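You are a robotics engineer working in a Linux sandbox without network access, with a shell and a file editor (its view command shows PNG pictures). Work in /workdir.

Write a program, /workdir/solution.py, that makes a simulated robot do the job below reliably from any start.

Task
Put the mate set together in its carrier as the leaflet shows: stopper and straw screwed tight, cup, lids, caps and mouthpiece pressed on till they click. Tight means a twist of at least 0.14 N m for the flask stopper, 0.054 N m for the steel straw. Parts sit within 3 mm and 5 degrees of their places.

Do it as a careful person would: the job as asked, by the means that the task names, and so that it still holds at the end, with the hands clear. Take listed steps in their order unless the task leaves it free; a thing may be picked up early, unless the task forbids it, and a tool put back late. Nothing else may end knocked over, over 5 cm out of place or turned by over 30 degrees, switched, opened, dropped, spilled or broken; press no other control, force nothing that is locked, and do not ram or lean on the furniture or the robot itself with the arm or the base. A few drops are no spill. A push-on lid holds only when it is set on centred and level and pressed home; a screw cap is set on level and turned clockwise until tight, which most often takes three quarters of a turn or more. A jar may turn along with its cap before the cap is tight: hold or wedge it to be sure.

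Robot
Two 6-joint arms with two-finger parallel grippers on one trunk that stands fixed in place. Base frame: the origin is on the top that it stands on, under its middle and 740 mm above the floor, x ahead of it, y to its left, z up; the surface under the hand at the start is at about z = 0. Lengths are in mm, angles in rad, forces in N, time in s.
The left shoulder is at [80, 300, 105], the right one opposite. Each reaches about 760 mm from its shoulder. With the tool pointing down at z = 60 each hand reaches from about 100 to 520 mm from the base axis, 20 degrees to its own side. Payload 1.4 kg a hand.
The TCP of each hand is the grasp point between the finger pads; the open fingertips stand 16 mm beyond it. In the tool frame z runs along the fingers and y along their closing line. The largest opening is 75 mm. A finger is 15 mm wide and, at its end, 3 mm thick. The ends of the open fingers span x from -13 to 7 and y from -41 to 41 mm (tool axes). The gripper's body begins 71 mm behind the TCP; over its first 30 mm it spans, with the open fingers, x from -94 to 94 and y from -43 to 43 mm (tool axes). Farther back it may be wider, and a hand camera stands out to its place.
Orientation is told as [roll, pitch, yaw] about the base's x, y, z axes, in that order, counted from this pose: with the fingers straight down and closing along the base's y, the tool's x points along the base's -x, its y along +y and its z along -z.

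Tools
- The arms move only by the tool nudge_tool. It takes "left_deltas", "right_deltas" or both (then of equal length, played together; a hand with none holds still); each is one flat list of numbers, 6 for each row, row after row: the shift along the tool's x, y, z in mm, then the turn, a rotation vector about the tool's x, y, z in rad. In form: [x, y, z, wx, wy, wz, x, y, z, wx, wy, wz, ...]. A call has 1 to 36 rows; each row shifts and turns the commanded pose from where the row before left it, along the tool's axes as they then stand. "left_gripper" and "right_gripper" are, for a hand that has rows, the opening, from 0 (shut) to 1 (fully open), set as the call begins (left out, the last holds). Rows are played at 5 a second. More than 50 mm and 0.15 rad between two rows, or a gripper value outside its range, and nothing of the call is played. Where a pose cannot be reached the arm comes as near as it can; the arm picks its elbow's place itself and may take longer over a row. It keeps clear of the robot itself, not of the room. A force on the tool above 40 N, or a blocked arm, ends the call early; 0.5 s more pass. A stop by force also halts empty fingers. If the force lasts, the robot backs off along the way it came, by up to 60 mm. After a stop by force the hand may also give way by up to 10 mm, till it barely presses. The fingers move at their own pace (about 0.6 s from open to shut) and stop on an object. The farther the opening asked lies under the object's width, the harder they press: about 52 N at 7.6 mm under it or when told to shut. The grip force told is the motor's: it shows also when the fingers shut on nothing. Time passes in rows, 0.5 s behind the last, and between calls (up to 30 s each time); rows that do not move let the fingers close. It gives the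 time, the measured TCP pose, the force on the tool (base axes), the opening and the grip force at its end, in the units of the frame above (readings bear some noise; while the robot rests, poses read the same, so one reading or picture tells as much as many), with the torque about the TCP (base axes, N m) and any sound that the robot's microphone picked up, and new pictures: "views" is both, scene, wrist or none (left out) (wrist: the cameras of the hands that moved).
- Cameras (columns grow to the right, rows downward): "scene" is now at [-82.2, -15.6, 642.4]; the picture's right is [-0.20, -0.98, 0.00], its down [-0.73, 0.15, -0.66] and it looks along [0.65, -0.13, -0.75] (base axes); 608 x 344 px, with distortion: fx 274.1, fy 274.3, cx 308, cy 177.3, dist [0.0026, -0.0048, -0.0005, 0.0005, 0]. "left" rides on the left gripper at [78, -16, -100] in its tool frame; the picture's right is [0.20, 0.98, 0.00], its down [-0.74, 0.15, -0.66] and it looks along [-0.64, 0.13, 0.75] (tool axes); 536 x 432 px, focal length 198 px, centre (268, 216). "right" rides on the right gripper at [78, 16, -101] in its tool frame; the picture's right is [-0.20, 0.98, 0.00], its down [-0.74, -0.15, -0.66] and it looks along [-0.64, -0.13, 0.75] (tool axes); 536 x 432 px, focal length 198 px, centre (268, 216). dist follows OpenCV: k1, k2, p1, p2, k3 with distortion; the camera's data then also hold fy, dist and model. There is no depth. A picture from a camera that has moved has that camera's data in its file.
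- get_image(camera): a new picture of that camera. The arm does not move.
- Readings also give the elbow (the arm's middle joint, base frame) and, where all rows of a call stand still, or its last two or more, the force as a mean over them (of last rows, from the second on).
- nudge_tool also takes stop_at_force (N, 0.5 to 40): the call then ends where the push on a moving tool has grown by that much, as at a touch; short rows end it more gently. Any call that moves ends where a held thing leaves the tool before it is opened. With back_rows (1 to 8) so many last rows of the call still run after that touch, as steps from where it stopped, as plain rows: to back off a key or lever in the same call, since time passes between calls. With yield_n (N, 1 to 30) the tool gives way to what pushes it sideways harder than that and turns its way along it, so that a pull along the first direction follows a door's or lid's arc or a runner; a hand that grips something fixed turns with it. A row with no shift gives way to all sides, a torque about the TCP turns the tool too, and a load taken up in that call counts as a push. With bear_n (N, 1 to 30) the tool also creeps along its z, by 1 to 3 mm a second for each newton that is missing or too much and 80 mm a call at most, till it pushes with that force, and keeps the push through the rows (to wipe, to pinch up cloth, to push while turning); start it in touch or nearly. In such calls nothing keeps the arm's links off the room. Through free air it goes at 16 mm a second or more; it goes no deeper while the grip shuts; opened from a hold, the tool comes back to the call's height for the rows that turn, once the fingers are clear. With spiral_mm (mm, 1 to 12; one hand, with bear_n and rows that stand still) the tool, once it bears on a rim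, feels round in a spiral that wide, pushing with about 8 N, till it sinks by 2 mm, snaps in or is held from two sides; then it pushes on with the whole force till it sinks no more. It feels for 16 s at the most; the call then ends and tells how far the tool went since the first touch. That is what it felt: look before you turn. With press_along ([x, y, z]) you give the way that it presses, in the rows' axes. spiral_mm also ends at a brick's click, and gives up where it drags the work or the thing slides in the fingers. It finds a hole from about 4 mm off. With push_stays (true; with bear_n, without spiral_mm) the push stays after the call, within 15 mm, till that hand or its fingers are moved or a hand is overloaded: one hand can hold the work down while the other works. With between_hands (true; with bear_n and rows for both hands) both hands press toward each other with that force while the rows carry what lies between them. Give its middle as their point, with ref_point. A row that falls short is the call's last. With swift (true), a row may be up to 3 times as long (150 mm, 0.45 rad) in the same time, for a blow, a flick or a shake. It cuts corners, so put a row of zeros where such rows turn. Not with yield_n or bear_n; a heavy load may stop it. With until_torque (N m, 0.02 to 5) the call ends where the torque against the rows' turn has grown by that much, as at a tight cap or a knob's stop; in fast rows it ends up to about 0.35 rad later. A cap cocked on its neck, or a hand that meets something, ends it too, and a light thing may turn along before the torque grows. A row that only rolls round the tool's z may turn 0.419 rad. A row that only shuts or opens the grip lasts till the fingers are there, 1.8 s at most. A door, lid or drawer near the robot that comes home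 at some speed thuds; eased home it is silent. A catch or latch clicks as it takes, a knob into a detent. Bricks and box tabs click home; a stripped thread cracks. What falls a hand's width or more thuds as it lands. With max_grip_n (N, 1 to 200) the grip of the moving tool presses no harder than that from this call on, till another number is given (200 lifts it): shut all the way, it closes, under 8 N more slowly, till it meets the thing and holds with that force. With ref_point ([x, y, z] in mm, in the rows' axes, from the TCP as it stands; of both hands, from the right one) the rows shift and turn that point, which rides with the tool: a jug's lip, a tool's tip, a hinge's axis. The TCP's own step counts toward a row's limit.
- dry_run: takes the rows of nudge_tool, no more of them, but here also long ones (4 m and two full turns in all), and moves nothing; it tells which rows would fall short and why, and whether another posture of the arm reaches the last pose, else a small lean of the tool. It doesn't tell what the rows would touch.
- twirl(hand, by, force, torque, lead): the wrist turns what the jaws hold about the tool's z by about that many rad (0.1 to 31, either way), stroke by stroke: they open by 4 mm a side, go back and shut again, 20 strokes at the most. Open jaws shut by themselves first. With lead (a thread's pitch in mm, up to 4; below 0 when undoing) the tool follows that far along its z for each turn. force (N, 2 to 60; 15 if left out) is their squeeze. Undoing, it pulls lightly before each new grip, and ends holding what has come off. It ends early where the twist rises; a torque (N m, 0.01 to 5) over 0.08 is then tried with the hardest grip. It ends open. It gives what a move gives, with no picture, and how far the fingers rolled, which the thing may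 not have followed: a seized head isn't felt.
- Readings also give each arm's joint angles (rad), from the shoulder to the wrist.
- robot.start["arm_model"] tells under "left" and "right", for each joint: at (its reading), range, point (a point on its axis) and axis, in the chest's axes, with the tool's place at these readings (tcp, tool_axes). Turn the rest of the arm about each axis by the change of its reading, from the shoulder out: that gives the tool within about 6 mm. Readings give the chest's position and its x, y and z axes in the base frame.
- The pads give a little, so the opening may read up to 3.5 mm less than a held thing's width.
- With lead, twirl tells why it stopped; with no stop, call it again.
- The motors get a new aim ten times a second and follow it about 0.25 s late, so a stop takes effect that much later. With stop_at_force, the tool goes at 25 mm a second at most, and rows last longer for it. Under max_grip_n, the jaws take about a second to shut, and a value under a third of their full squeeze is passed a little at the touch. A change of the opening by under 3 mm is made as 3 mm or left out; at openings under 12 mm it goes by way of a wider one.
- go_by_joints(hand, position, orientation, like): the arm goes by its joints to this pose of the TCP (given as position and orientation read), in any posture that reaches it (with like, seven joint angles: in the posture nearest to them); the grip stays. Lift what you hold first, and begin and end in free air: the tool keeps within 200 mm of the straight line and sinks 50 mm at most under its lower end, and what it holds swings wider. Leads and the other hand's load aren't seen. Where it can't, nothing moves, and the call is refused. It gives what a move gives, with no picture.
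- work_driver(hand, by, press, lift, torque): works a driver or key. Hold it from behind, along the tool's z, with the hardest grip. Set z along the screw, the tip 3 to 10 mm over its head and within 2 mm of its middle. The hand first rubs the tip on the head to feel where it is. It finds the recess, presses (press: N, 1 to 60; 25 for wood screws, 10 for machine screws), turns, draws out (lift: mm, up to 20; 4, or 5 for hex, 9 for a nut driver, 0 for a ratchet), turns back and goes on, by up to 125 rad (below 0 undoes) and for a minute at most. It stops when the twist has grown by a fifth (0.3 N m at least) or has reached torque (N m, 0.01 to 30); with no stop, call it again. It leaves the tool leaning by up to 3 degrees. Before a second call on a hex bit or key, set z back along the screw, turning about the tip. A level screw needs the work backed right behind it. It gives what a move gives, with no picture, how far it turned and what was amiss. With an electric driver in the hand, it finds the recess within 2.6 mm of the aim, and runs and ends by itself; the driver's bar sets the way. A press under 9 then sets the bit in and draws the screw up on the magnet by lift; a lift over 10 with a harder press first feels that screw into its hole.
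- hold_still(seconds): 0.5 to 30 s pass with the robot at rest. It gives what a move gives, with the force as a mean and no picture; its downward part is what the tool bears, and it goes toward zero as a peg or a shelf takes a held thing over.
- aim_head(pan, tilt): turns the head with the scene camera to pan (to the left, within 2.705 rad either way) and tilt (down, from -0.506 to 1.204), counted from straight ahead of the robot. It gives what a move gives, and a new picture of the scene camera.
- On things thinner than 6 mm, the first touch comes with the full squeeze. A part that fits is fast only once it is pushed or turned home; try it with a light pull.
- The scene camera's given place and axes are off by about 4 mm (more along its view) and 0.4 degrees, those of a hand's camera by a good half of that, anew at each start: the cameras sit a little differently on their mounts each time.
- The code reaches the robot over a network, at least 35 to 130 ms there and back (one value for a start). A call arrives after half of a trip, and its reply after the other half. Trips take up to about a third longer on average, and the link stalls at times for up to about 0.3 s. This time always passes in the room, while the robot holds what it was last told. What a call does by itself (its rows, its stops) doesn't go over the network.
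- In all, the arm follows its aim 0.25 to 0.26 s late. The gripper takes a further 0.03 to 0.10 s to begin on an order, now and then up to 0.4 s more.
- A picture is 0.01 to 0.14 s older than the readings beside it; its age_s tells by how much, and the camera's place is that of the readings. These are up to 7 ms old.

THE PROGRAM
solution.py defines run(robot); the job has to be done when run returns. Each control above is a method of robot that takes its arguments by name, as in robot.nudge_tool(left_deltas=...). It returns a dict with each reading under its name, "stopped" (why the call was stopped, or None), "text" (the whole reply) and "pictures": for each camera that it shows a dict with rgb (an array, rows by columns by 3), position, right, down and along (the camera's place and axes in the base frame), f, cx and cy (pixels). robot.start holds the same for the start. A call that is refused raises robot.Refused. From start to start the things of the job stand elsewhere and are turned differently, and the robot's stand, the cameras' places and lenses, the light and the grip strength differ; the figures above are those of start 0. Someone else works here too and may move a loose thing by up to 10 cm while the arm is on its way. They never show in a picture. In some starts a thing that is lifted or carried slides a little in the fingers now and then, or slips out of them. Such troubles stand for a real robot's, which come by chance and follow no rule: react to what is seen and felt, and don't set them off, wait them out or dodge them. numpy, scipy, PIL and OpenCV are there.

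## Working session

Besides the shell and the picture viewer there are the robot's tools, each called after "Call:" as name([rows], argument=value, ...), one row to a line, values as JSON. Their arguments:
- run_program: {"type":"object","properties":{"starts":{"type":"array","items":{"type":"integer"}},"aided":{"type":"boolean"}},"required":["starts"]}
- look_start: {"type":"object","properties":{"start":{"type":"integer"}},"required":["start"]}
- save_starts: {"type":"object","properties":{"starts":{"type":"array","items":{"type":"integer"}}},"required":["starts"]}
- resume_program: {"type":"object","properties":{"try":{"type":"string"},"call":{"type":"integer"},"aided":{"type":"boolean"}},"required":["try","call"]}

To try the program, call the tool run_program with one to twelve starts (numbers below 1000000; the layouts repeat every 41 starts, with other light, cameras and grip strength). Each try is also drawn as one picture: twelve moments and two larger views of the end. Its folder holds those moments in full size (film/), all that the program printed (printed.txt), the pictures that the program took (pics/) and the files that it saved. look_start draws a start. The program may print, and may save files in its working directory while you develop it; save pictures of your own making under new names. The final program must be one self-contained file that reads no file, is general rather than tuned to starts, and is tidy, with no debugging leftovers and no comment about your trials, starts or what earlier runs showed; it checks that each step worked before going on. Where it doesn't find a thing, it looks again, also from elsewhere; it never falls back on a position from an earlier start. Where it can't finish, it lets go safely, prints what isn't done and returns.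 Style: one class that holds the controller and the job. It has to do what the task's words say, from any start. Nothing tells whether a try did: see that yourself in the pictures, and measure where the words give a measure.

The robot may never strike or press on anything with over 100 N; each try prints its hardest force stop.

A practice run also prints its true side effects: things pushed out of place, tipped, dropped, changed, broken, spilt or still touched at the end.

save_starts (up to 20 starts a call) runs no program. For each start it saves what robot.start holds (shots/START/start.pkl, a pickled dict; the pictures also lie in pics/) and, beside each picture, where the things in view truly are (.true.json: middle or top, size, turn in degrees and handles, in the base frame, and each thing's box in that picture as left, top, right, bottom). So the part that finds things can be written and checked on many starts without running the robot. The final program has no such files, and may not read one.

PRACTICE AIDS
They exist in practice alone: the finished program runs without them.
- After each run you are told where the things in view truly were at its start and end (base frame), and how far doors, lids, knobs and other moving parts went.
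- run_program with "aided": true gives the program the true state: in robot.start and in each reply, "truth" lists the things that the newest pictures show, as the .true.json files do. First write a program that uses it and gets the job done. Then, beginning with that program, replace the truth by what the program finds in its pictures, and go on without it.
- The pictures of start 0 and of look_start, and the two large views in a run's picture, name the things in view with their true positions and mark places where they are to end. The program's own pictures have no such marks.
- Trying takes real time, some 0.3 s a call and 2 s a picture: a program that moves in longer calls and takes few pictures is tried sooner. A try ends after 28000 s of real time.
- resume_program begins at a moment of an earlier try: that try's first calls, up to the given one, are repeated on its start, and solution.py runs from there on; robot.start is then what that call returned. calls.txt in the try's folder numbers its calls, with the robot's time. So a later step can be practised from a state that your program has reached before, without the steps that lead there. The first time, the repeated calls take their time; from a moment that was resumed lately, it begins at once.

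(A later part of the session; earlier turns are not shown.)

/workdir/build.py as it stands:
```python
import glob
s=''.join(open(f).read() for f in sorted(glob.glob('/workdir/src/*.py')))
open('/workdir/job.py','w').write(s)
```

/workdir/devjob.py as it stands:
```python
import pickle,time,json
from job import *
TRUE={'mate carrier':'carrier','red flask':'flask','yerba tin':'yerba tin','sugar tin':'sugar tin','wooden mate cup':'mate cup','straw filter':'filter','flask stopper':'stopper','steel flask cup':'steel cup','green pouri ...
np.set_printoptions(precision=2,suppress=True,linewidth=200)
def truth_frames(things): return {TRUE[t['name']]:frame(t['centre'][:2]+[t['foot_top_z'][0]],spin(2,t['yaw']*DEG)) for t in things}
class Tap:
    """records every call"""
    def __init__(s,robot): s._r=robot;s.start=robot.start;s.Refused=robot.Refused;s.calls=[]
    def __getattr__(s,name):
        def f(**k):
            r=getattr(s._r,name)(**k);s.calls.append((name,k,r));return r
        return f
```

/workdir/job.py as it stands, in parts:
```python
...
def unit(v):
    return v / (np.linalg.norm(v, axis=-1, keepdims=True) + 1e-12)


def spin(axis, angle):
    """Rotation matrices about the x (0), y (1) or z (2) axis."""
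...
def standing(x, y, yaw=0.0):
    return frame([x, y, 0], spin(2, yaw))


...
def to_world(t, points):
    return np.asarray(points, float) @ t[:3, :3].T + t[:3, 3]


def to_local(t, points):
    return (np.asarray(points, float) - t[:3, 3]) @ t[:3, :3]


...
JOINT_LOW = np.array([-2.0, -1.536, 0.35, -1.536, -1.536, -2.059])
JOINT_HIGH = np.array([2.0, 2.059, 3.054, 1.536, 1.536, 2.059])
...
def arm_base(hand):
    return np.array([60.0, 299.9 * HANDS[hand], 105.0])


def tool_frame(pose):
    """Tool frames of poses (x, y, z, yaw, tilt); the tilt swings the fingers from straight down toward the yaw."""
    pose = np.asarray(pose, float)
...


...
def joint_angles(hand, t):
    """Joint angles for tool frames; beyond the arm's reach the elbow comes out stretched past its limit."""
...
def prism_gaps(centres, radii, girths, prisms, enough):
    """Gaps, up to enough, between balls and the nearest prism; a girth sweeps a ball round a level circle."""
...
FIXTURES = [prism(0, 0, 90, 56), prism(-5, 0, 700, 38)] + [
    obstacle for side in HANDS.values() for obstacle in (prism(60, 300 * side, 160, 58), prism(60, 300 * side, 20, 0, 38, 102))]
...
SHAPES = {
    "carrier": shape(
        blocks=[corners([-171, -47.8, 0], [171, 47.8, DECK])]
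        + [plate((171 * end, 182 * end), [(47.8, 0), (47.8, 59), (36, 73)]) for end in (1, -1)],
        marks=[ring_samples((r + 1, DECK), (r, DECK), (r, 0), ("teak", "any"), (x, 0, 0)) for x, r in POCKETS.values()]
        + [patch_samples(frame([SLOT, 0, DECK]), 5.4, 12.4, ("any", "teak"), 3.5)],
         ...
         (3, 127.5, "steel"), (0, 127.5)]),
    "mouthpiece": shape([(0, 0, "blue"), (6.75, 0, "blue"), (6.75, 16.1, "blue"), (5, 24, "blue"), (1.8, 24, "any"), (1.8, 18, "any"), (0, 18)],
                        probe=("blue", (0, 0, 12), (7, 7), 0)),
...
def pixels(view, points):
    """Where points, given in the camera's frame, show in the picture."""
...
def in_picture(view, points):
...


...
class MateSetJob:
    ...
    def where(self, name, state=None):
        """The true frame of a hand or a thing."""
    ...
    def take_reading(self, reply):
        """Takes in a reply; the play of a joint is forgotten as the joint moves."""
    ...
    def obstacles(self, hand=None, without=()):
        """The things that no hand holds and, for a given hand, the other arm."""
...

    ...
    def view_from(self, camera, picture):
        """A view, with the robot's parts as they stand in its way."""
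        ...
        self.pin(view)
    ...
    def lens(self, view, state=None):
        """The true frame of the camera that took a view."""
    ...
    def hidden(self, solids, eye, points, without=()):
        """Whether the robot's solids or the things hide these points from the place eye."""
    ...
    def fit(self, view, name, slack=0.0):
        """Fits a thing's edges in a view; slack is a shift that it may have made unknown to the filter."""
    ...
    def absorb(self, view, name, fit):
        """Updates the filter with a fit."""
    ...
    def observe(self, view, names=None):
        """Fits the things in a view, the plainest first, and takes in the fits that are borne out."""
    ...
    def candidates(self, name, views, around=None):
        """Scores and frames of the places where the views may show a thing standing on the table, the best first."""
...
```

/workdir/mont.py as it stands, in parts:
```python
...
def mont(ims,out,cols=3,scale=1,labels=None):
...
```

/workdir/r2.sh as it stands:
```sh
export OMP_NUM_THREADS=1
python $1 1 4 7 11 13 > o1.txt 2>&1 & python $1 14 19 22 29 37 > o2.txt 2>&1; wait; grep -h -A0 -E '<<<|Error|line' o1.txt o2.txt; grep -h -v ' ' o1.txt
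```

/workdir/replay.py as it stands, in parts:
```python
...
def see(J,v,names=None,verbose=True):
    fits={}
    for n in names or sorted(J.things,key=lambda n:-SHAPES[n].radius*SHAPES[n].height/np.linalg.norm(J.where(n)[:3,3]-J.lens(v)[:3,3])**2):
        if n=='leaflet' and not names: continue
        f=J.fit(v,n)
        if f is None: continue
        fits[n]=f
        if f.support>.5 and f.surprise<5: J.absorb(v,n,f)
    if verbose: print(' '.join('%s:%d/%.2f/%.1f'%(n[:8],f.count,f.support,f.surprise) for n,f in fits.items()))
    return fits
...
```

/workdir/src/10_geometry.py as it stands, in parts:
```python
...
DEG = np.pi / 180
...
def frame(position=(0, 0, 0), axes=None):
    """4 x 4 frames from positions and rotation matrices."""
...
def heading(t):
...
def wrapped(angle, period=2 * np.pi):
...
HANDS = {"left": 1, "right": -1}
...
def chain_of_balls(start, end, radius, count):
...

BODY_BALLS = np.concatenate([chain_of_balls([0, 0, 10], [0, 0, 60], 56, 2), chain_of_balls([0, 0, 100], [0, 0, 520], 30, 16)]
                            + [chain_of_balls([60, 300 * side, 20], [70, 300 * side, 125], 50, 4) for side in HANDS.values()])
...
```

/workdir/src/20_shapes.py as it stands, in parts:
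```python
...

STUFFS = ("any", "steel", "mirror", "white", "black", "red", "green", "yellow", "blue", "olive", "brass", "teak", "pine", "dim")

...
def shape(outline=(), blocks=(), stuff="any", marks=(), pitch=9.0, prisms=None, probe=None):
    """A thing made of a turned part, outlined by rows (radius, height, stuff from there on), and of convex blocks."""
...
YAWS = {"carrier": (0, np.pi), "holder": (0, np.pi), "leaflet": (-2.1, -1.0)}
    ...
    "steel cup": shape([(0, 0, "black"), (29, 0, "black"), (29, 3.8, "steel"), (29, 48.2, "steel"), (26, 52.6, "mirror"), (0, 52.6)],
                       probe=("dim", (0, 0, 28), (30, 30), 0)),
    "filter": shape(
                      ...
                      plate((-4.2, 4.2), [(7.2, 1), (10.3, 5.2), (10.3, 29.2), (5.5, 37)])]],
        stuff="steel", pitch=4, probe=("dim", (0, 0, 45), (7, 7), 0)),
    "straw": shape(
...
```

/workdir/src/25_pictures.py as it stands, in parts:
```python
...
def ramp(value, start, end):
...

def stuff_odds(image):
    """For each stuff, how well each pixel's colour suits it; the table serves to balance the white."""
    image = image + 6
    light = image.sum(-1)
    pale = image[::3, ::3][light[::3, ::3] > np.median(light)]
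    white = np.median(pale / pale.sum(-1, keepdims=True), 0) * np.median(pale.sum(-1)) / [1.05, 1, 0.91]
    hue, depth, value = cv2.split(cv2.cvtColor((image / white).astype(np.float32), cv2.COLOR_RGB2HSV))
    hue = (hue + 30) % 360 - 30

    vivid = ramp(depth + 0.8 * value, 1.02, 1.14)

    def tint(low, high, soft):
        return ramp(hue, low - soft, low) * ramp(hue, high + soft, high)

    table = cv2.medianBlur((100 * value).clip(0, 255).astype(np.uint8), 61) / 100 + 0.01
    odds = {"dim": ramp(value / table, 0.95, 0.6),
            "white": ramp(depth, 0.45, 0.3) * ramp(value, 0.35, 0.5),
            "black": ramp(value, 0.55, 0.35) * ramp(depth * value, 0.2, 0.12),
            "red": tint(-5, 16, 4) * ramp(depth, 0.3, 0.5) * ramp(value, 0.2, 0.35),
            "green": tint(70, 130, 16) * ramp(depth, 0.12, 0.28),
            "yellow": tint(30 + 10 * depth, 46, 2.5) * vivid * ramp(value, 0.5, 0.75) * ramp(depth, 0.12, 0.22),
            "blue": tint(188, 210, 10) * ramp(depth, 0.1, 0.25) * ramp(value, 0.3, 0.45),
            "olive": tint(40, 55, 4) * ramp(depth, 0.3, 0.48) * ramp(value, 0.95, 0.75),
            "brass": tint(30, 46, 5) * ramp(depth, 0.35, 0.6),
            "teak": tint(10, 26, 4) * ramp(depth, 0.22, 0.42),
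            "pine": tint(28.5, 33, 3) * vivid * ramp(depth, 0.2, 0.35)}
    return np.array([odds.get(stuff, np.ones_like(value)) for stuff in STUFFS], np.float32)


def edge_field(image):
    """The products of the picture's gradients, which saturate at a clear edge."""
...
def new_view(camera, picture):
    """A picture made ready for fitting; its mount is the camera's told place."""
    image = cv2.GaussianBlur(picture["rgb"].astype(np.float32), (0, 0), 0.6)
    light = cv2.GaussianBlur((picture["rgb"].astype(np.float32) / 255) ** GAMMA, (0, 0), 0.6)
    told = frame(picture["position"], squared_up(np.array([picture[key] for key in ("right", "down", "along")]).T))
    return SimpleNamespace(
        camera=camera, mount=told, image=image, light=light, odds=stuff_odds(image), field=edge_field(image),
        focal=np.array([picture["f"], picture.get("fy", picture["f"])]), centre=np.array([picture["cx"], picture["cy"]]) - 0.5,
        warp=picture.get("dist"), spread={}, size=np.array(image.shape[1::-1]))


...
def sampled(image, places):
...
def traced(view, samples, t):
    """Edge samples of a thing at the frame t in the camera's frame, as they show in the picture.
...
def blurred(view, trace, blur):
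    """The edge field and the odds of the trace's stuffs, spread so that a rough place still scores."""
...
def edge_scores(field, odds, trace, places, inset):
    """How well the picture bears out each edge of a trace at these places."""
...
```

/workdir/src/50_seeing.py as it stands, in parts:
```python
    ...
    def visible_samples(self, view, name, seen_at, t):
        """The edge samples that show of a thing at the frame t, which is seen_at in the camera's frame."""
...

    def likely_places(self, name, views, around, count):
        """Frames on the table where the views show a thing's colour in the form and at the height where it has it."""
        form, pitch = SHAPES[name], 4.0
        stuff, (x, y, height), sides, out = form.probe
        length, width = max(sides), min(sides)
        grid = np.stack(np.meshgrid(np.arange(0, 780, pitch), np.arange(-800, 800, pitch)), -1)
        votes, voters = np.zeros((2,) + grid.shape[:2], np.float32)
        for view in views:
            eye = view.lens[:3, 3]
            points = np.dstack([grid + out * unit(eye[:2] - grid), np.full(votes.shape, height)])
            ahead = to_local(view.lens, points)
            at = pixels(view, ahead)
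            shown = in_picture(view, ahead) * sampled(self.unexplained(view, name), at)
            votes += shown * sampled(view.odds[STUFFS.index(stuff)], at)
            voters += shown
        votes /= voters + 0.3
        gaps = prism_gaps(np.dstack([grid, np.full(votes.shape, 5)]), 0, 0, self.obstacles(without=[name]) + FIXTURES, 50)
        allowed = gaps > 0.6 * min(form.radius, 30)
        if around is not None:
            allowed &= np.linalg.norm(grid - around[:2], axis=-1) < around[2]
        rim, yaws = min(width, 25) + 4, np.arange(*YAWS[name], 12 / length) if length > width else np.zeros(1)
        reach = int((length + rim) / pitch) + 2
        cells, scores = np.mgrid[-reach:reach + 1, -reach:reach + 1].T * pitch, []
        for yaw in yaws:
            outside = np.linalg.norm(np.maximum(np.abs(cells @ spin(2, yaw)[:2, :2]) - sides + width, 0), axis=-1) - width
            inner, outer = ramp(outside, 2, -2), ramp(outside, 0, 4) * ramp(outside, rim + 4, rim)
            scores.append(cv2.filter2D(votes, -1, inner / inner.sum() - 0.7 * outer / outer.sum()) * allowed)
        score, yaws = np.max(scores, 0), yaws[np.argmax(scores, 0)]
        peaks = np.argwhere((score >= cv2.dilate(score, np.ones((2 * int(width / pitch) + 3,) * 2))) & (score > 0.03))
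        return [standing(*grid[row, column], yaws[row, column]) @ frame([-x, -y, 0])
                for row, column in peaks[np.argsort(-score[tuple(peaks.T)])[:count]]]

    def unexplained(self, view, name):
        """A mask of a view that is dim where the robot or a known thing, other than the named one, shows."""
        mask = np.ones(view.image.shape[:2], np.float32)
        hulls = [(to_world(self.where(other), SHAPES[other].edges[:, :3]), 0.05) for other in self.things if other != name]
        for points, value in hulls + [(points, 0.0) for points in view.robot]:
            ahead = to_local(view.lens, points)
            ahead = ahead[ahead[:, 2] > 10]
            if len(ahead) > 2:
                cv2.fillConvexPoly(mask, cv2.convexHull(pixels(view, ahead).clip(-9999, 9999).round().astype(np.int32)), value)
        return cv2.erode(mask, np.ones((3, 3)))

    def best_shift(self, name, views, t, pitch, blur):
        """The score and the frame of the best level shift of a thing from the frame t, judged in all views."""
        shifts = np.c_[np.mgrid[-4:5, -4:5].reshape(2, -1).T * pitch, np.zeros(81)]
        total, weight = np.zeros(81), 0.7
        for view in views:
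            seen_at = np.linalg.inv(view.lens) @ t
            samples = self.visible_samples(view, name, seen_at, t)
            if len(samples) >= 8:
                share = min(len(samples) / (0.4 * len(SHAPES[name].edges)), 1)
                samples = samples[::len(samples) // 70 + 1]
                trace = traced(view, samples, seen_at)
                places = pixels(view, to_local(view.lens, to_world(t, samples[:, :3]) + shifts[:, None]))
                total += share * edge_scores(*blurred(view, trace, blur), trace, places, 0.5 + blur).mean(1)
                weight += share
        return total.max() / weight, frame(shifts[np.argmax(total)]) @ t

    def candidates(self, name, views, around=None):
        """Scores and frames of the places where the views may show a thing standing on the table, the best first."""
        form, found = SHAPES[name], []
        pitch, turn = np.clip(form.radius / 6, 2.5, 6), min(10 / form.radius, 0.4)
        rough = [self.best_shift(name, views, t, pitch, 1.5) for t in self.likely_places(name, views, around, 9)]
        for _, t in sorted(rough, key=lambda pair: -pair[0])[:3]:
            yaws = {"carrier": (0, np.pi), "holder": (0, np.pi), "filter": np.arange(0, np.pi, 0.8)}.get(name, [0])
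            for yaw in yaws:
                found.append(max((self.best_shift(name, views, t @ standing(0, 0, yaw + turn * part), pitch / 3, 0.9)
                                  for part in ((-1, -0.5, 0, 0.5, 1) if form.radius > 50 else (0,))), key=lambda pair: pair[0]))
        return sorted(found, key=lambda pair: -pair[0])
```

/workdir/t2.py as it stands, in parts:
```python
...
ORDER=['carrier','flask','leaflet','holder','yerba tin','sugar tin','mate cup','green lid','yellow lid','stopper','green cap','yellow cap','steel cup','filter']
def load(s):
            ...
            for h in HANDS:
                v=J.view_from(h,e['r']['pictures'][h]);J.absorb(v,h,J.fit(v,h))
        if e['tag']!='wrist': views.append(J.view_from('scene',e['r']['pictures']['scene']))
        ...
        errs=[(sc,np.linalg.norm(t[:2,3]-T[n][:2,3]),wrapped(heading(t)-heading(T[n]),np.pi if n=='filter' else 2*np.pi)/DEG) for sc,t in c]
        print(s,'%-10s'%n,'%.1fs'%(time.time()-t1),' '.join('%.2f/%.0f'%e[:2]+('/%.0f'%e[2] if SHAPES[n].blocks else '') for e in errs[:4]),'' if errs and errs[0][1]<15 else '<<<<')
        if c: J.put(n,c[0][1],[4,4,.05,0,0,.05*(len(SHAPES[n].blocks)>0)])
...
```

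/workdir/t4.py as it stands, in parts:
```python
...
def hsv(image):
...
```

View /workdir/v/a.png

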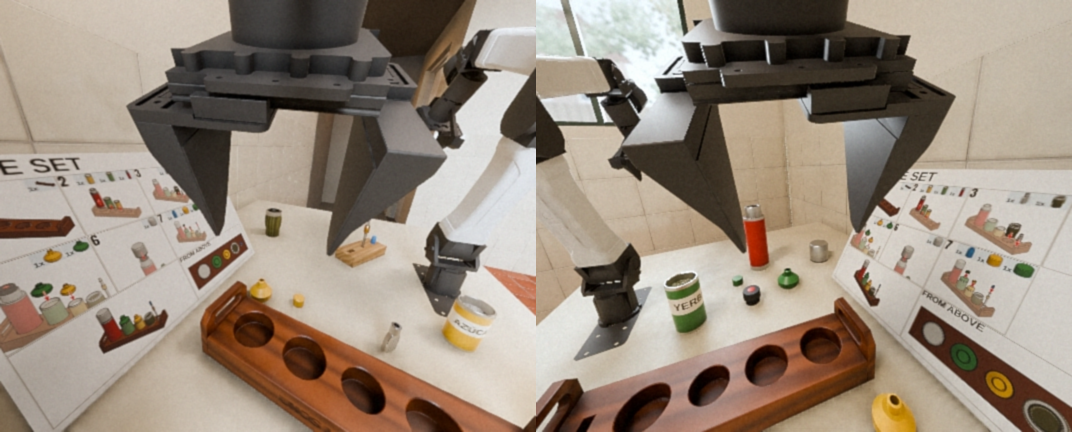

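```bash
cd /workdir; python - <<'E'
s=open('src/10_geometry.py').read()
s=s.replace('chain_of_balls([0, 0, 100], [0, 0, 520], 30, 16)','chain_of_balls([0, 0, 90], [-160, 0, 480], 28, 14)')
open('src/10_geometry.py','w').write(s)
E
python build.py; cat > t5.py <<'E'
from t2 import *
def put(J,n,t):
    J.put(n,t,[5,5,.05,0,0,(.02 if n!='filter' else .5)*(len(SHAPES[n].blocks)>0)])
    if n=='holder':
        J.put('straw',t@frame([0,0,8]),[.5,.5,.5,.04,.04,0],'holder');J.put('mouthpiece',t@frame([0,-50,30]),[.5,.5,.5,.02,.02,0],'holder')
def show(s,n,c,T,tag):
    errs=[(sc,np.linalg.norm(t[:2,3]-T[n][:2,3]),wrapped(heading(t)-heading(T[n]),np.pi if n=='filter' else 2*np.pi)/DEG) for sc,t in c]
    bad=not errs or errs[0][1]>12 or (n in('carrier','holder') and abs(errs[0][2])>20)
    print(s,tag,'%-10s'%n,' '.join('%.2f/%.0f'%e[:2]+('/%.0f'%e[2] if SHAPES[n].blocks else '') for e in errs[:4]),'<<<<'*int(bad))
for s in map(int,sys.argv[1:]):
    D,J,T=load(s);views=[];t0=time.time()
    for e in D['log'][:6]:
        J.take_reading(e['r'])
        if e['tag']=='start':
            for h in HANDS:
                v=J.view_from(h,e['r']['pictures'][h]);J.absorb(v,h,J.fit(v,h))
        views.append(J.view_from('scene',e['r']['pictures']['scene']))
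    for n in ORDER[:10]:
        c=J.candidates(n,views);show(s,n,c,T,'A')
        if c and c[0][0]>.35: put(J,n,c[0][1])
    for v in views[3:]: J.observe(v)
    for v in views: v.lens=J.lens(v)
    for e in D['log'][6:]:
        J.take_reading(e['r']);h=e['cams'][0];v=J.view_from(h,e['r']['pictures'][h]);F=J.observe(v);views.append(v)
        print(s,h,' '.join('%s:%d/%.2f/%.1f'%(n[:8],f.count,f.support,f.surprise)+'!'*int(not f.good) for n,f in F.items()))
    for n in ORDER:
        c=J.candidates(n,views);show(s,n,c,T,'B')
        if c and (n not in J.things or np.linalg.norm((c[0][1]-J.where(n))[:2,3])>12): put(J,n,c[0][1])
    print(s,'err',' '.join('%.1f'%np.linalg.norm((J.where(n)-T[n])[:2,3]) for n in J.things))
    print(time.time()-t0)
E
sh r2.sh t5.py; grep -h err o1.txt o2.txt
```

```text
1 A holder     0.48/1/178 0.44/1/-2 <<<<
--
1 B steel cup  0.47/355 0.23/120 0.16/148 <<<<
1 B filter     0.26/369/14 0.26/370/60 0.26/368/-32 0.25/312/60 <<<<
--
4 A holder     0.65/5/177 0.58/5/1 0.05/1068/126 0.05/1069/-54 <<<<
--
4 B holder     0.65/3/-179 0.64/3/179 0.61/3/-3 0.61/3/-1 <<<<
--
4 B steel cup  0.35/303 0.35/2 0.19/1206 <<<<
--
7 A carrier    0.47/31/-180 0.32/20/0 0.22/695/104 0.22/212/99 <<<<
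7 A flask      0.54/18 0.25/70 0.16/1167 <<<<
7 A leaflet    0.95/14/-1 0.22/197/-30 0.09/735/22 <<<<
7 A holder     0.56/12/-180 0.55/14/0 <<<<
--
7 A sugar tin  0.45/13 0.36/130 0.25/30 <<<<
--
7 B carrier    0.49/28/-180 0.37/18/0 0.23/220/102 0.18/221/-81 <<<<
7 B flask      0.58/15 0.11/1142 0.10/269 <<<<
--
7 B stopper    0.26/17 0.12/1240 0.06/1227 <<<<
--
7 B yellow cap 0.69/12 0.48/425 0.24/413 <<<<
7 B steel cup  0.46/13 0.21/89 0.14/254 <<<<
--
11 A yellow lid 0.16/334 0.04/456 0.03/1311 <<<<
--
11 B holder     0.65/1/-179 0.64/1/-179 0.62/1/1 0.60/1/1 <<<<
--
13 A holder     0.69/2/-179 0.64/2/1 0.03/293/-13 0.03/275/167 <<<<
--
14 A carrier    0.60/23/179 0.42/13/1 0.26/787/5 0.25/349/97 <<<<
--
14 A holder     0.64/9/-178 0.63/8/2 0.11/1089/76 0.11/1089/-104 <<<<
--
14 A mate cup   0.78/12 0.12/313 0.08/853 <<<<
--
14 B filter     0.16/308/-66 0.15/308/68 0.13/387/68 0.12/386/-66 <<<<
--
19 A holder     0.63/7/-180 0.62/7/0 <<<<
--
19 B steel cup  0.12/48 0.11/933 0.11/179 <<<<
--
22 A carrier    0.53/31/-179 0.41/19/-1 0.23/837/-163 0.21/337/-170 <<<<
--
22 A holder     0.47/7/174 0.45/5/-6 0.04/222/84 0.04/430/-56 <<<<
--
22 B carrier    0.52/30/-179 0.38/20/1 0.21/843/13 0.21/722/103 <<<<
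--
22 B yellow cap 0.69/173 0.66/2 0.42/383 <<<<
--
22 B filter     0.34/258/-27 0.34/258/-27 0.34/233/19 0.33/255/19 <<<<
--
29 A carrier    0.52/31/179 0.45/15/0 0.13/613/87 0.09/532/115 <<<<
--
29 A holder     0.37/4/179 0.36/4/-1 <<<<
--
29 B carrier    0.53/27/-180 0.42/15/0 0.12/607/92 0.10/261/-140 <<<<
--
29 B yellow cap 0.63/334 0.49/329 0.44/1 <<<<
--
37 A carrier    0.56/29/179 0.40/19/-1 0.26/740/70 0.24/766/72 <<<<
--
37 A holder     0.65/3/179 0.64/3/-1 0.07/596/174 0.06/596/-6 <<<<
22.257640838623047
20.78790593147278
20.311562538146973
19.518951892852783
19.601011991500854
1 err 1.7 2.7 2.0 1.6 1.5 101.3 3.0 2.1 1.8 2.4 1.9 2.6 2.9 1.8 354.6 368.9
4 err 3.2 3.2 3.5 3.4 3.4 103.5 2.7 2.4 4.5 4.0 3.4 3.3 3.7 3.4 302.7 2.9
7 err 30.6 13.5 11.9 9.2 9.0 107.1 8.0 9.6 7.3 8.9 8.2 16.5 8.3 12.4 13.1 8.7
11 err 1.2 1.2 1.6 0.9 1.0 0.8 1.5 1.0 1.0 1.0 1.4 1.3 1.4 2.4 1.4 0.7
13 err 0.5 0.6 0.6 0.5 4.7 100.6 0.7 1.1 1.1 1.4 1.2 1.2 1.8 0.6 1.4 1.3
14 err 2.2 3.8 4.7 3.8 3.7 96.9 3.1 2.5 4.0 5.7 3.4 3.3 3.1 2.2 3.3 308.1
19 err 2.7 4.3 4.7 4.4 4.3 103.9 3.4 3.0 5.1 2.2 5.5 3.8 3.5 4.2 47.9 3.8
22 err 28.5 0.9 2.0 1.9 1.8 102.0 1.3 2.4 1.7 1.6 1.7 1.9 1.3 173.4 2.3 258.3
29 err 26.9 0.5 1.4 1.8 1.8 101.8 0.9 2.5 2.0 1.3 1.1 0.8 0.2 333.5 4.2 1.2
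37 err 1.0 1.2 1.3 1.6 1.5 100.2 0.6 2.4 1.2 1.1 1.3 1.2 1.6 1.5 3.6 1.2
```

```bash
cd /workdir; cat > t3.py <<'E'
from t2 import *
from t4h import hsv
ims=[]
for s in (1,4,7,11,13,14,19,22,29,37):
    D,J,T=load(s)
    for n,t in T.items(): J.put(n,t,[.3,.3,.05,0,0,0])
    best={'steel cup':[],'filter':[]}
    for e in D['log'][3:]:
        J.take_reading(e['r']);c=e['cams'][0];v=J.view_from(c,e['r']['pictures'][c]);J.observe(v);H=hsv(v.image);x=H[...,1]+.8*H[...,2]
        for n in best:
            P=to_world(J.where(n),[[0,0,28]]);A=to_local(v.lens,P)
            if in_picture(v,A)[0] and not J.hidden((v.blocks,v.balls),v.lens[:3,3],P,[n])[0]:
                at=tuple(pixels(v,A)[0]);f=(lambda i:i) if c=='scene' else (lambda i:i[::-1,::-1])
                best[n].append((c=='scene',A[0,2],np.hstack([f(cv2.getRectSubPix(v.image,(48,48),at)),np.dstack([f(cv2.getRectSubPix(((x-.6)*400).clip(0,255),(48,48),at))]*3)]).astype(np.uint8)))
    for n in best:
        b=sorted(best[n],key=lambda r:r[:2]);w=[r for r in b if not r[0]][:3]+[r for r in b if r[0]][:1]
        ims+=[r[2] for r in w]+[np.zeros((48,96,3),np.uint8)]*(4-len(w))
mont(ims,'v/a.png',8,2)
E
sed -n 2,5p t4.py | (echo 'from t2 import *'; cat) > t4h.py; OMP_NUM_THREADS=1 python t3.py 
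```

```text
(no output)
```

View /workdir/v/a.png

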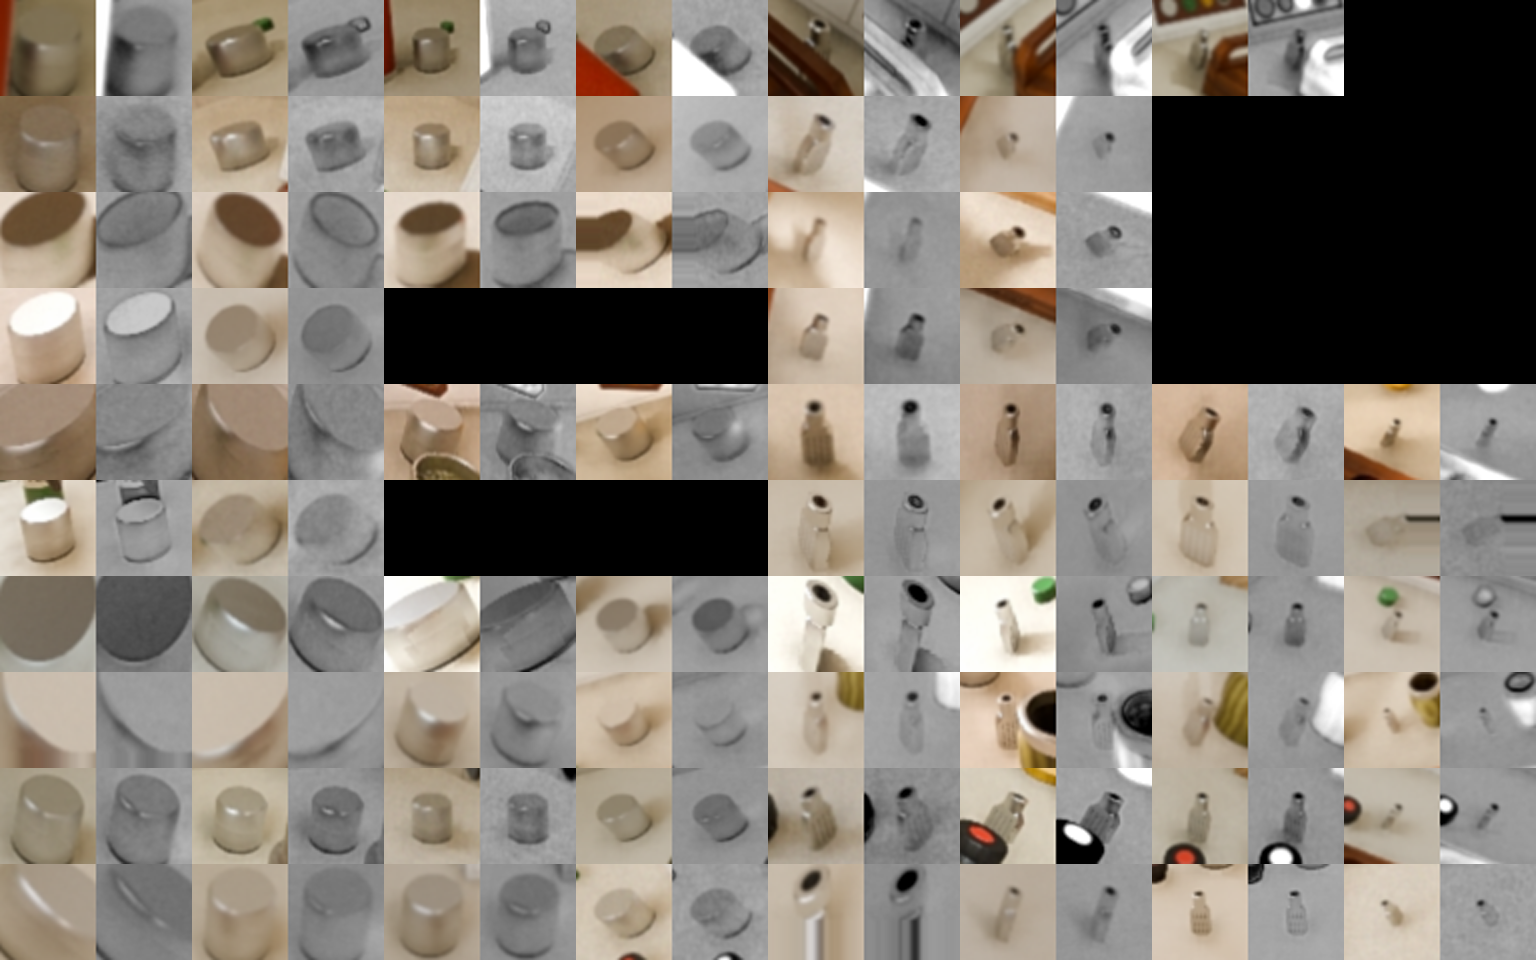

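```bash
cd /workdir; python - <<'E'
s=open('src/25_pictures.py').read()
s=s.replace('''    table = cv2.medianBlur((100 * value).clip(0, 255).astype(np.uint8), 61) / 100 + 0.01
    odds = {"dim": ramp(value / table, 0.95, 0.6),
''','''    around = cv2.medianBlur((100 * value).clip(0, 255).astype(np.uint8), 15) / 100 + 0.01
    odds = {"edge": field[..., 0] + field[..., 2],
            "speck": cv2.dilate(ramp(value / around, 0.9, 0.55), np.ones((3, 3))),
''').replace("def stuff_odds(image):","def stuff_odds(image, field):")
s=s.replace("    told = frame(","    field = edge_field(image)\n    told = frame(").replace("odds=stuff_odds(image), field=edge_field(image),","odds=stuff_odds(image, field), field=field,")
s=s.replace("spread={}, size","spread={}, weight=1.0 if camera in HANDS else 0.5, size")
open('src/25_pictures.py','w').write(s)
s=open('src/20_shapes.py').read()
s=s.replace('"pine", "dim")','"pine", "edge", "speck")').replace('("dim", (0, 0, 28), (30, 30), 0)','("edge", (0, 0, 51), (27.5, 27.5), 0)').replace('("dim", (0, 0, 45), (7, 7), 0)','("speck", (0, 0, 51), (5, 5), 0)')
open('src/20_shapes.py','w').write(s)
s=open('src/50_seeing.py').read()
i=s.index('    def likely_places');j=s.index('    def unexplained');k=s.index('    def best_shift')
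s=s[:i]+'''    def likely_places(self, name, views, around, count):
        """Scores and frames of places where the views show a thing's colour in its form and at its height."""
        form, pitch = SHAPES[name], 4.0
        stuff, (x, y, height), sides, out = form.probe
        length, width = max(sides), min(sides)
        grid = np.stack(np.meshgrid(np.arange(0, 780, pitch), np.arange(-800, 800, pitch)), -1)
        votes, voters = np.zeros((2,) + grid.shape[:2], np.float32)
        for view in views:
            eye = view.lens[:3, 3]
            points = np.dstack([grid + out * unit(eye[:2] - grid), np.full(votes.shape, height)])
            ahead = to_local(view.lens, points)
            at = pixels(view, ahead)
            shown = view.weight * in_picture(view, ahead) * sampled(view.free, at)
            votes += shown * sampled(view.odds[STUFFS.index(stuff)], at)
            voters += shown
        votes /= voters + 0.3
        gaps = prism_gaps(np.dstack([grid, np.full(votes.shape, 5)]), 0, 0, self.obstacles(without=[name]) + FIXTURES, 50)
        allowed = gaps > 0.8 * min(form.radius, 25)
        if around is not None:
            allowed &= np.linalg.norm(grid - around[:2], axis=-1) < around[2]
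        rim, yaws = min(width, 25) + 6, np.arange(*YAWS[name], 12 / length) if length > width else np.zeros(1)
        reach = int((length + rim) / pitch) + 2
        cells, scores = np.mgrid[-reach:reach + 1, -reach:reach + 1].T * pitch, []
        for yaw in yaws:
            outside = np.linalg.norm(np.maximum(np.abs(cells @ spin(2, yaw)[:2, :2]) - sides + width, 0), axis=-1) - width
            inner, outer = ramp(outside, 2, -2), ramp(outside, 0, 4) * ramp(outside, rim + 4, rim)
            if stuff == "edge":
                inner, outer = ramp(np.abs(outside), 5, 1), ramp(outside, -5, -9) * 1.0
            scores.append(cv2.filter2D(votes, -1, inner / inner.sum() - (0.7 if stuff != "edge" else 1.2) * outer / outer.sum()) * allowed)
        score, yaws = np.max(scores, 0), yaws[np.argmax(scores, 0)]
        peaks = np.argwhere((score >= cv2.dilate(score, np.ones((2 * int(width / pitch) + 3,) * 2))) & (score > 0.02))
        return [(score[row, column], standing(*grid[row, column], yaws[row, column]) @ frame([-x, -y, 0]))
                for row, column in peaks[np.argsort(-score[tuple(peaks.T)])[:count]]]

'''+s[j:k]+'''    def best_shift(self, name, views, t, pitch, blur):
        """The score and the frame of the best level shift of a thing from the frame t, judged in all views."""
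        shifts = np.c_[np.mgrid[-4:5, -4:5].reshape(2, -1).T * pitch, np.zeros(81)]
        total, weight = np.zeros(81), 0.5
        for view in views:
            seen_at = np.linalg.inv(view.lens) @ t
            samples = self.visible_samples(view, name, seen_at, t)
            if len(samples) >= 8:
                share = view.weight * min(len(samples) / (0.4 * len(SHAPES[name].edges)), 1)
                samples = samples[::len(samples) // 70 + 1]
                trace = traced(view, samples, seen_at)
                places = pixels(view, to_local(view.lens, to_world(t, samples[:, :3]) + shifts[:, None]))
                free = 0.2 + 0.8 * sampled(view.free, places)
                total += share * (free * edge_scores(*blurred(view, trace, blur), trace, places, 0.5 + blur)).mean(1)
                weight += share * free.mean()
        return total.max() / weight, frame(shifts[np.argmax(total)]) @ t

    def candidates(self, name, views, around=None):
        """Scores and frames of the places where the views may show a thing standing on the table, the best first."""
        form, found = SHAPES[name], []
        pitch, turn = np.clip(form.radius / 6, 2.0, 7), min(10 / form.radius, 0.4)
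        for view in views:
            view.free = self.unexplained(view, name)
        yaws = {"carrier": (0, np.pi), "filter": (0, 1.05, 2.1)}.get(name, [0])
        rough = [(vote, *self.best_shift(name, views, t @ standing(0, 0, yaw), pitch, 1.5))
                 for vote, t in self.likely_places(name, views, around, 3 if name == "carrier" else 7) for yaw in yaws]
        for vote, _, t in sorted(rough, key=lambda row: -row[0] - row[1])[:3]:
            score, t = max((self.best_shift(name, views, t @ standing(0, 0, turn * part), pitch / 3, 0.9)
                            for part in ((-1, -0.5, 0, 0.5, 1) if form.radius > 50 else (0,))), key=lambda pair: pair[0])
            found.append((score + vote, t))
        return sorted(found, key=lambda pair: -pair[0])
'''
open('src/50_seeing.py','w').write(s)
s=open('t5.py').read()
s=s.replace("n in('carrier','holder')","n=='carrier'").replace("c[0][0]>.35","c[0][0]>.6")
s=s.replace('''    J.put(n,t,[5''','''    if n=='holder' and abs(wrapped(heading(t)-heading(T[n])))>1.5: t=t@standing(0,0,np.pi)
    J.put(n,t,[5''').replace("errs[0][1]>12","errs[0][1]>(20 if tag=='A' else 12)")
open('t5.py','w').write(s)
E
python build.py; sh r2.sh t5.py; grep -h err o1.txt o2.txt; grep -h -E 'B (steel|filter)' o1.txt o2.txt
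```

```text
4 A sugar tin  0.98/298 0.94/5 0.87/347 <<<<
--
11 A yellow lid 0.51/332 0.16/1583 0.13/454 <<<<
--
14 A sugar tin  0.92/375 0.83/167 0.78/7 <<<<
--
14 A yellow lid 0.66/310 0.55/374 0.22/274 <<<<
--
19 A sugar tin  0.88/162 0.82/414 0.82/419 <<<<
--
19 B sugar tin  0.83/165 0.80/5 0.40/35 <<<<
--
19 B yellow cap 0.71/147 0.50/299 0.37/247 <<<<
--
37 A green lid  0.59/320 0.56/3 0.20/176 <<<<
17.70389223098755
16.082414865493774
16.82720375061035
16.706085205078125
17.169625997543335
1 err 1.7 2.7 1.9 1.4 1.4 1.9 2.9 2.0 1.7 2.3 1.8 2.6 3.0 1.4 1.4 1.9
4 err 3.4 3.5 4.3 4.1 4.1 4.2 2.8 2.4 5.4 4.4 4.1 3.4 4.0 3.6 4.8 3.0
7 err 2.1 4.5 4.7 4.5 4.5 4.7 3.0 4.4 3.1 3.9 3.7 4.6 4.0 4.4 4.0 2.7
11 err 1.3 1.3 1.6 0.9 0.9 0.6 1.6 0.9 0.9 1.2 1.6 1.3 1.6 2.0 0.9 0.5
13 err 0.5 0.7 0.5 0.4 4.8 0.9 0.7 1.0 1.1 1.3 1.1 1.1 2.0 0.7 1.7 1.0
14 err 1.9 3.6 4.6 3.6 3.6 2.7 2.9 2.3 3.8 5.3 3.1 3.1 3.1 1.7 2.9 1.3
19 err 2.7 4.4 4.8 4.5 4.4 4.8 3.4 162.4 5.2 2.2 5.6 3.8 4.1 146.8 4.1 3.3
22 err 1.9 2.0 3.3 3.2 3.1 3.1 2.7 3.7 2.7 3.1 2.8 3.2 2.7 2.5 3.1 2.5
29 err 1.7 1.0 1.3 2.1 2.0 2.7 1.2 2.8 2.6 1.4 1.9 1.7 1.2 3.1 1.7 2.0
37 err 0.5 0.3 0.3 0.2 0.1 0.3 1.5 1.0 0.5 0.5 0.9 1.1 1.0 0.3 1.0 0.7
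1 B steel cup  0.72/1 0.30/853 0.28/559 
1 B filter     0.84/2/-18 0.82/2/-78 0.81/1/42 
4 B steel cup  0.71/5 0.33/849 0.27/618 
4 B filter     1.22/3/-11 1.16/3/49 1.08/4/-71 
7 B steel cup  0.94/4 0.40/746 0.39/1097 
7 B filter     1.16/3/-20 1.14/3/40 1.03/3/-80 
11 B steel cup  1.03/1 0.32/358 0.27/234 
11 B filter     1.10/0/20 1.06/1/-40 0.99/1/80 
13 B steel cup  0.85/2 0.31/709 0.28/594 
13 B filter     1.32/1/-5 1.26/1/55 1.21/1/-65 
14 B steel cup  0.78/3 0.32/964 0.31/665 
14 B filter     0.94/1/8 0.87/2/-52 0.85/2/68 
19 B steel cup  1.07/4 0.39/424 0.36/906 
19 B filter     1.17/3/9 1.09/3/-51 1.07/3/69 
22 B steel cup  0.69/3 0.38/761 0.29/795 
22 B filter     0.91/3/-13 0.88/3/47 0.85/2/-73 
29 B steel cup  0.75/2 0.34/825 0.30/638 
29 B filter     1.25/2/-22 1.22/2/38 1.14/2/-82 
37 B steel cup  0.79/1 0.40/930 0.30/960 
37 B filter     1.26/1/-1 1.20/1/59 1.18/1/-61 
```

```bash
cd /workdir
cat > lay.py <<'E'
from devjob import *
def all_truth(s):
    T={}
    for c in ('scene','left','right'): T.update(truth_frames(json.load(open(f'/workdir/shots/{s}/pics/000_{c}.true.json'))['things']))
    return T
if __name__=='__main__':
  for s in range(41):
    T=all_truth(s);c=T['carrier'];o=[]
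    for x in(-124.8,146.5):
        p=to_world(c,[x,0,0]);o.append('(%4.0f %4.0f) L%3.0f R%3.0f'%(*p[:2],*[np.linalg.norm((p-arm_base(h))[:2]) for h in HANDS]))
    p=T['holder'][:3,3] if 'holder' in T else np.zeros(3)
    print(s,'flask',o[0],'slot',o[1],'holder (%4.0f %4.0f) L%3.0f R%3.0f'%(*p[:2],*[np.linalg.norm((p-arm_base(h))[:2]) for h in HANDS]),16-len(T))
  print('min..max tilt for r,z');R=np.arange(100,800,50);print('    ',' '.join('%9d'%r for r in R))
  for z in(20,60,100,140,170,200,230,260,300):
    o=[]
    for r in R:
        tl=np.arange(-.6,1.6,.02);P=np.tile([60+r,299.9,z,0,0.],(len(tl),1));P[:,4]=tl;q=joint_angles('left',tool_frame(P));ok=(np.minimum(q-JOINT_LOW,JOINT_HIGH-q).min(1)>.06)
        o.append('%4.1f,%4.1f'%(tl[ok][0],tl[ok][-1]) if ok.any() else '    -    ')
    print('%4d'%z,' '.join(o))
E
python lay.py
```

```text
0 flask ( 222  -21) L360 R322 slot ( 259 -290) L623 R200 holder ( 353 -457) L812 R332 0
1 flask ( 415  -56) L503 R430 slot ( 144  -47) L357 R266 holder ( 455 -323) L738 R396 1
2 flask ( 383  -36) L466 R417 slot ( 331  231) L280 R596 holder ( 403 -193) L600 R359 0
3 flask ( 222  128) L236 R457 slot ( 170 -139) L452 R195 holder ( 361 -218) L599 R312 0
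4 flask ( 385    9) L436 R448 slot ( 115   37) L268 R342 holder ( 229 -367) L688 R182 1
5 flask ( 249 -334) L661 R192 slot ( 234  -63) L402 R294 holder ( 412 -519) L891 R415 1
6 flask ( 124  -23) L329 R284 slot ( 395  -18) L462 R438 holder ( 470 -366) L782 R415 2
7 flask ( 192  166) L188 R484 slot ( 136  -99) L406 R214 holder ( 383 -252) L639 R327 0
8 flask ( 271  -70) L426 R312 slot ( 123  158) L155 R462 holder ( 437 -205) L630 R389 1
9 flask ( 155  -78) L389 R241 slot ( 425  -59) L512 R438 holder ( 365 -495) L851 R362 1
10 flask ( 154   60) L258 R372 slot ( 409  -33) L482 R439 holder ( 356 -307) L675 R296 1
11 flask ( 314  -77) L455 R338 slot ( 314 -348) L696 R259 holder ( 382 -523) L884 R392 2
12 flask ( 181 -347) L658 R129 slot ( 251  -84) L429 R288 holder ( 388 -492) L857 R380 1
13 flask ( 253 -230) L565 R205 slot ( 272   40) L335 R401 holder ( 426 -289) L693 R366 0
14 flask ( 133   25) L284 R333 slot ( 402   -8) L460 R450 holder ( 475 -280) L713 R415 1
15 flask ( 274  153) L259 R500 slot ( 311 -116) L486 R311 holder ( 402 -297) L688 R342 0
16 flask ( 195  165) L191 R484 slot ( 210 -106) L433 R245 holder ( 348 -122) L511 R339 0
17 flask ( 192 -174) L492 R182 slot ( 220   96) L260 R427 holder ( 466 -366) L780 R411 1
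18 flask ( 428   42) L449 R502 slot ( 170  -42) L359 R280 holder ( 405 -200) L607 R359 2
19 flask ( 213 -263) L583 R157 slot ( 222    8) L334 R348 holder ( 469 -334) L754 R410 1
20 flask ( 319 -275) L631 R260 slot ( 338   -5) L413 R406 holder ( 442 -454) L845 R412 1
21 flask ( 227  142) L230 R473 slot ( 162 -121) L433 R206 holder ( 372 -135) L535 R353 0
22 flask ( 297  187) L263 R541 slot ( 236  -78) L417 R283 holder ( 464 -201) L644 R416 0
23 flask ( 203 -187) L507 R183 slot ( 222 -457) L774 R226 holder ( 479 -420) L833 R436 1
24 flask ( 281 -204) L550 R240 slot ( 238   64) L296 R405 holder ( 468 -326) L747 R409 1
25 flask ( 293 -189) L541 R258 slot ( 246   78) L289 R421 holder ( 421 -374) L765 R369 0
26 flask ( 251  216) L209 R550 slot ( 242  -55) L399 R305 holder ( 348 -267) L636 R290 0
27 flask ( 413  -64) L507 R425 slot ( 176   68) L259 R386 holder ( 390 -241) L634 R335 0
28 flask ( 178 -169) L484 R176 slot ( 234   96) L268 R433 holder ( 421 -335) L730 R363 0
29 flask ( 254  -86) L432 R289 slot ( 254 -358) L685 R202 holder ( 355 -330) L696 R297 0
30 flask ( 178  204) L152 R518 slot ( 197  -66) L391 R271 holder ( 434 -169) L600 R396 0
31 flask ( 370   64) L390 R478 slot ( 102   21) L282 R324 holder ( 443 -335) L741 R385 0
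32 flask ( 271 -361) L694 R219 slot ( 228  -93) L428 R266 holder ( 447 -447) L841 R414 1
33 flask ( 210 -117) L443 R236 slot ( 234  153) L228 R485 holder ( 405 -391) L772 R357 0
34 flask ( 250 -321) L649 R191 slot ( 255  -50) L400 R317 holder ( 381 -351) L726 R325 0
35 flask ( 214  -77) L407 R271 slot ( 447   62) L454 R530 holder ( 463 -300) L723 R403 3
36 flask ( 172  -87) L402 R241 slot ( 157  184) L151 R494 holder ( 340 -121) L506 R332 0
37 flask ( 184  213) L152 R527 slot ( 268  -45) L403 R329 holder ( 407  -81) L515 R410 0
38 flask ( 234 -111) L446 R257 slot ( 187  156) L191 R473 holder ( 407 -292) L686 R347 1
39 flask ( 234 -159) L491 R224 slot ( 239  112) L259 R449 holder ( 305 -491) L828 R311 0
40 flask ( 275  -11) L378 R361 slot ( 294 -281) L626 R235 holder ( 303 -468) L805 R295 0
min..max tilt for r,z
           100       150       200       250       300       350       400       450       500       550       600       650       700       750
  20 -0.6, 0.7 -0.6, 0.9 -0.6, 0.9 -0.6, 1.0 -0.4, 1.1 -0.3, 1.4 -0.2, 1.4 -0.0, 1.5  0.2, 1.5  0.4, 1.6  0.6, 1.6  0.8, 1.6  1.0, 1.6  1.3, 1.6
  60 -0.6, 0.7 -0.6, 0.9 -0.6, 1.1 -0.4, 1.1 -0.3, 1.2 -0.2, 1.4 -0.1, 1.5  0.0, 1.6  0.2, 1.6  0.4, 1.6  0.6, 1.6  0.8, 1.6  1.0, 1.6  1.3, 1.6
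 100 -0.4, 0.8 -0.4, 1.0 -0.3, 1.2 -0.3, 1.3 -0.2, 1.4 -0.1, 1.5  0.0, 1.6  0.1, 1.6  0.3, 1.6  0.5, 1.6  0.7, 1.6  0.9, 1.6  1.1, 1.6  1.4, 1.6
 140  0.1, 0.9 -0.1, 1.1 -0.1, 1.3 -0.1, 1.5 -0.0, 1.5  0.0, 1.6  0.1, 1.6  0.2, 1.6  0.4, 1.6  0.6, 1.6  0.7, 1.6  0.9, 1.6  1.1, 1.6  1.4, 1.6
 170  0.3, 0.9  0.1, 1.2  0.0, 1.4  0.0, 1.6  0.1, 1.6  0.1, 1.6  0.2, 1.6  0.3, 1.6  0.5, 1.6  0.6, 1.6  0.8, 1.6  1.0, 1.6  1.2, 1.6  1.5, 1.6
 200  0.5, 0.9  0.3, 1.3  0.2, 1.4  0.2, 1.6  0.2, 1.6  0.2, 1.6  0.3, 1.6  0.4, 1.6  0.5, 1.6  0.7, 1.6  0.9, 1.6  1.0, 1.6  1.2, 1.6  1.5, 1.6
 230  0.7, 0.9  0.4, 1.3  0.3, 1.5  0.3, 1.6  0.3, 1.6  0.3, 1.6  0.4, 1.6  0.5, 1.6  0.6, 1.6  0.8, 1.6  0.9, 1.6  1.1, 1.6  1.3, 1.6     -    
 260  0.8, 0.9  0.6, 1.3  0.5, 1.6  0.4, 1.6  0.4, 1.6  0.4, 1.6  0.5, 1.6  0.6, 1.6  0.7, 1.6  0.9, 1.6  1.0, 1.6  1.2, 1.6  1.4, 1.6     -    
 300     -      0.7, 1.3  0.6, 1.6  0.6, 1.6  0.6, 1.6  0.6, 1.6  0.6, 1.6  0.7, 1.6  0.8, 1.6  1.0, 1.6  1.1, 1.6  1.3, 1.6  1.5, 1.6     -    
```

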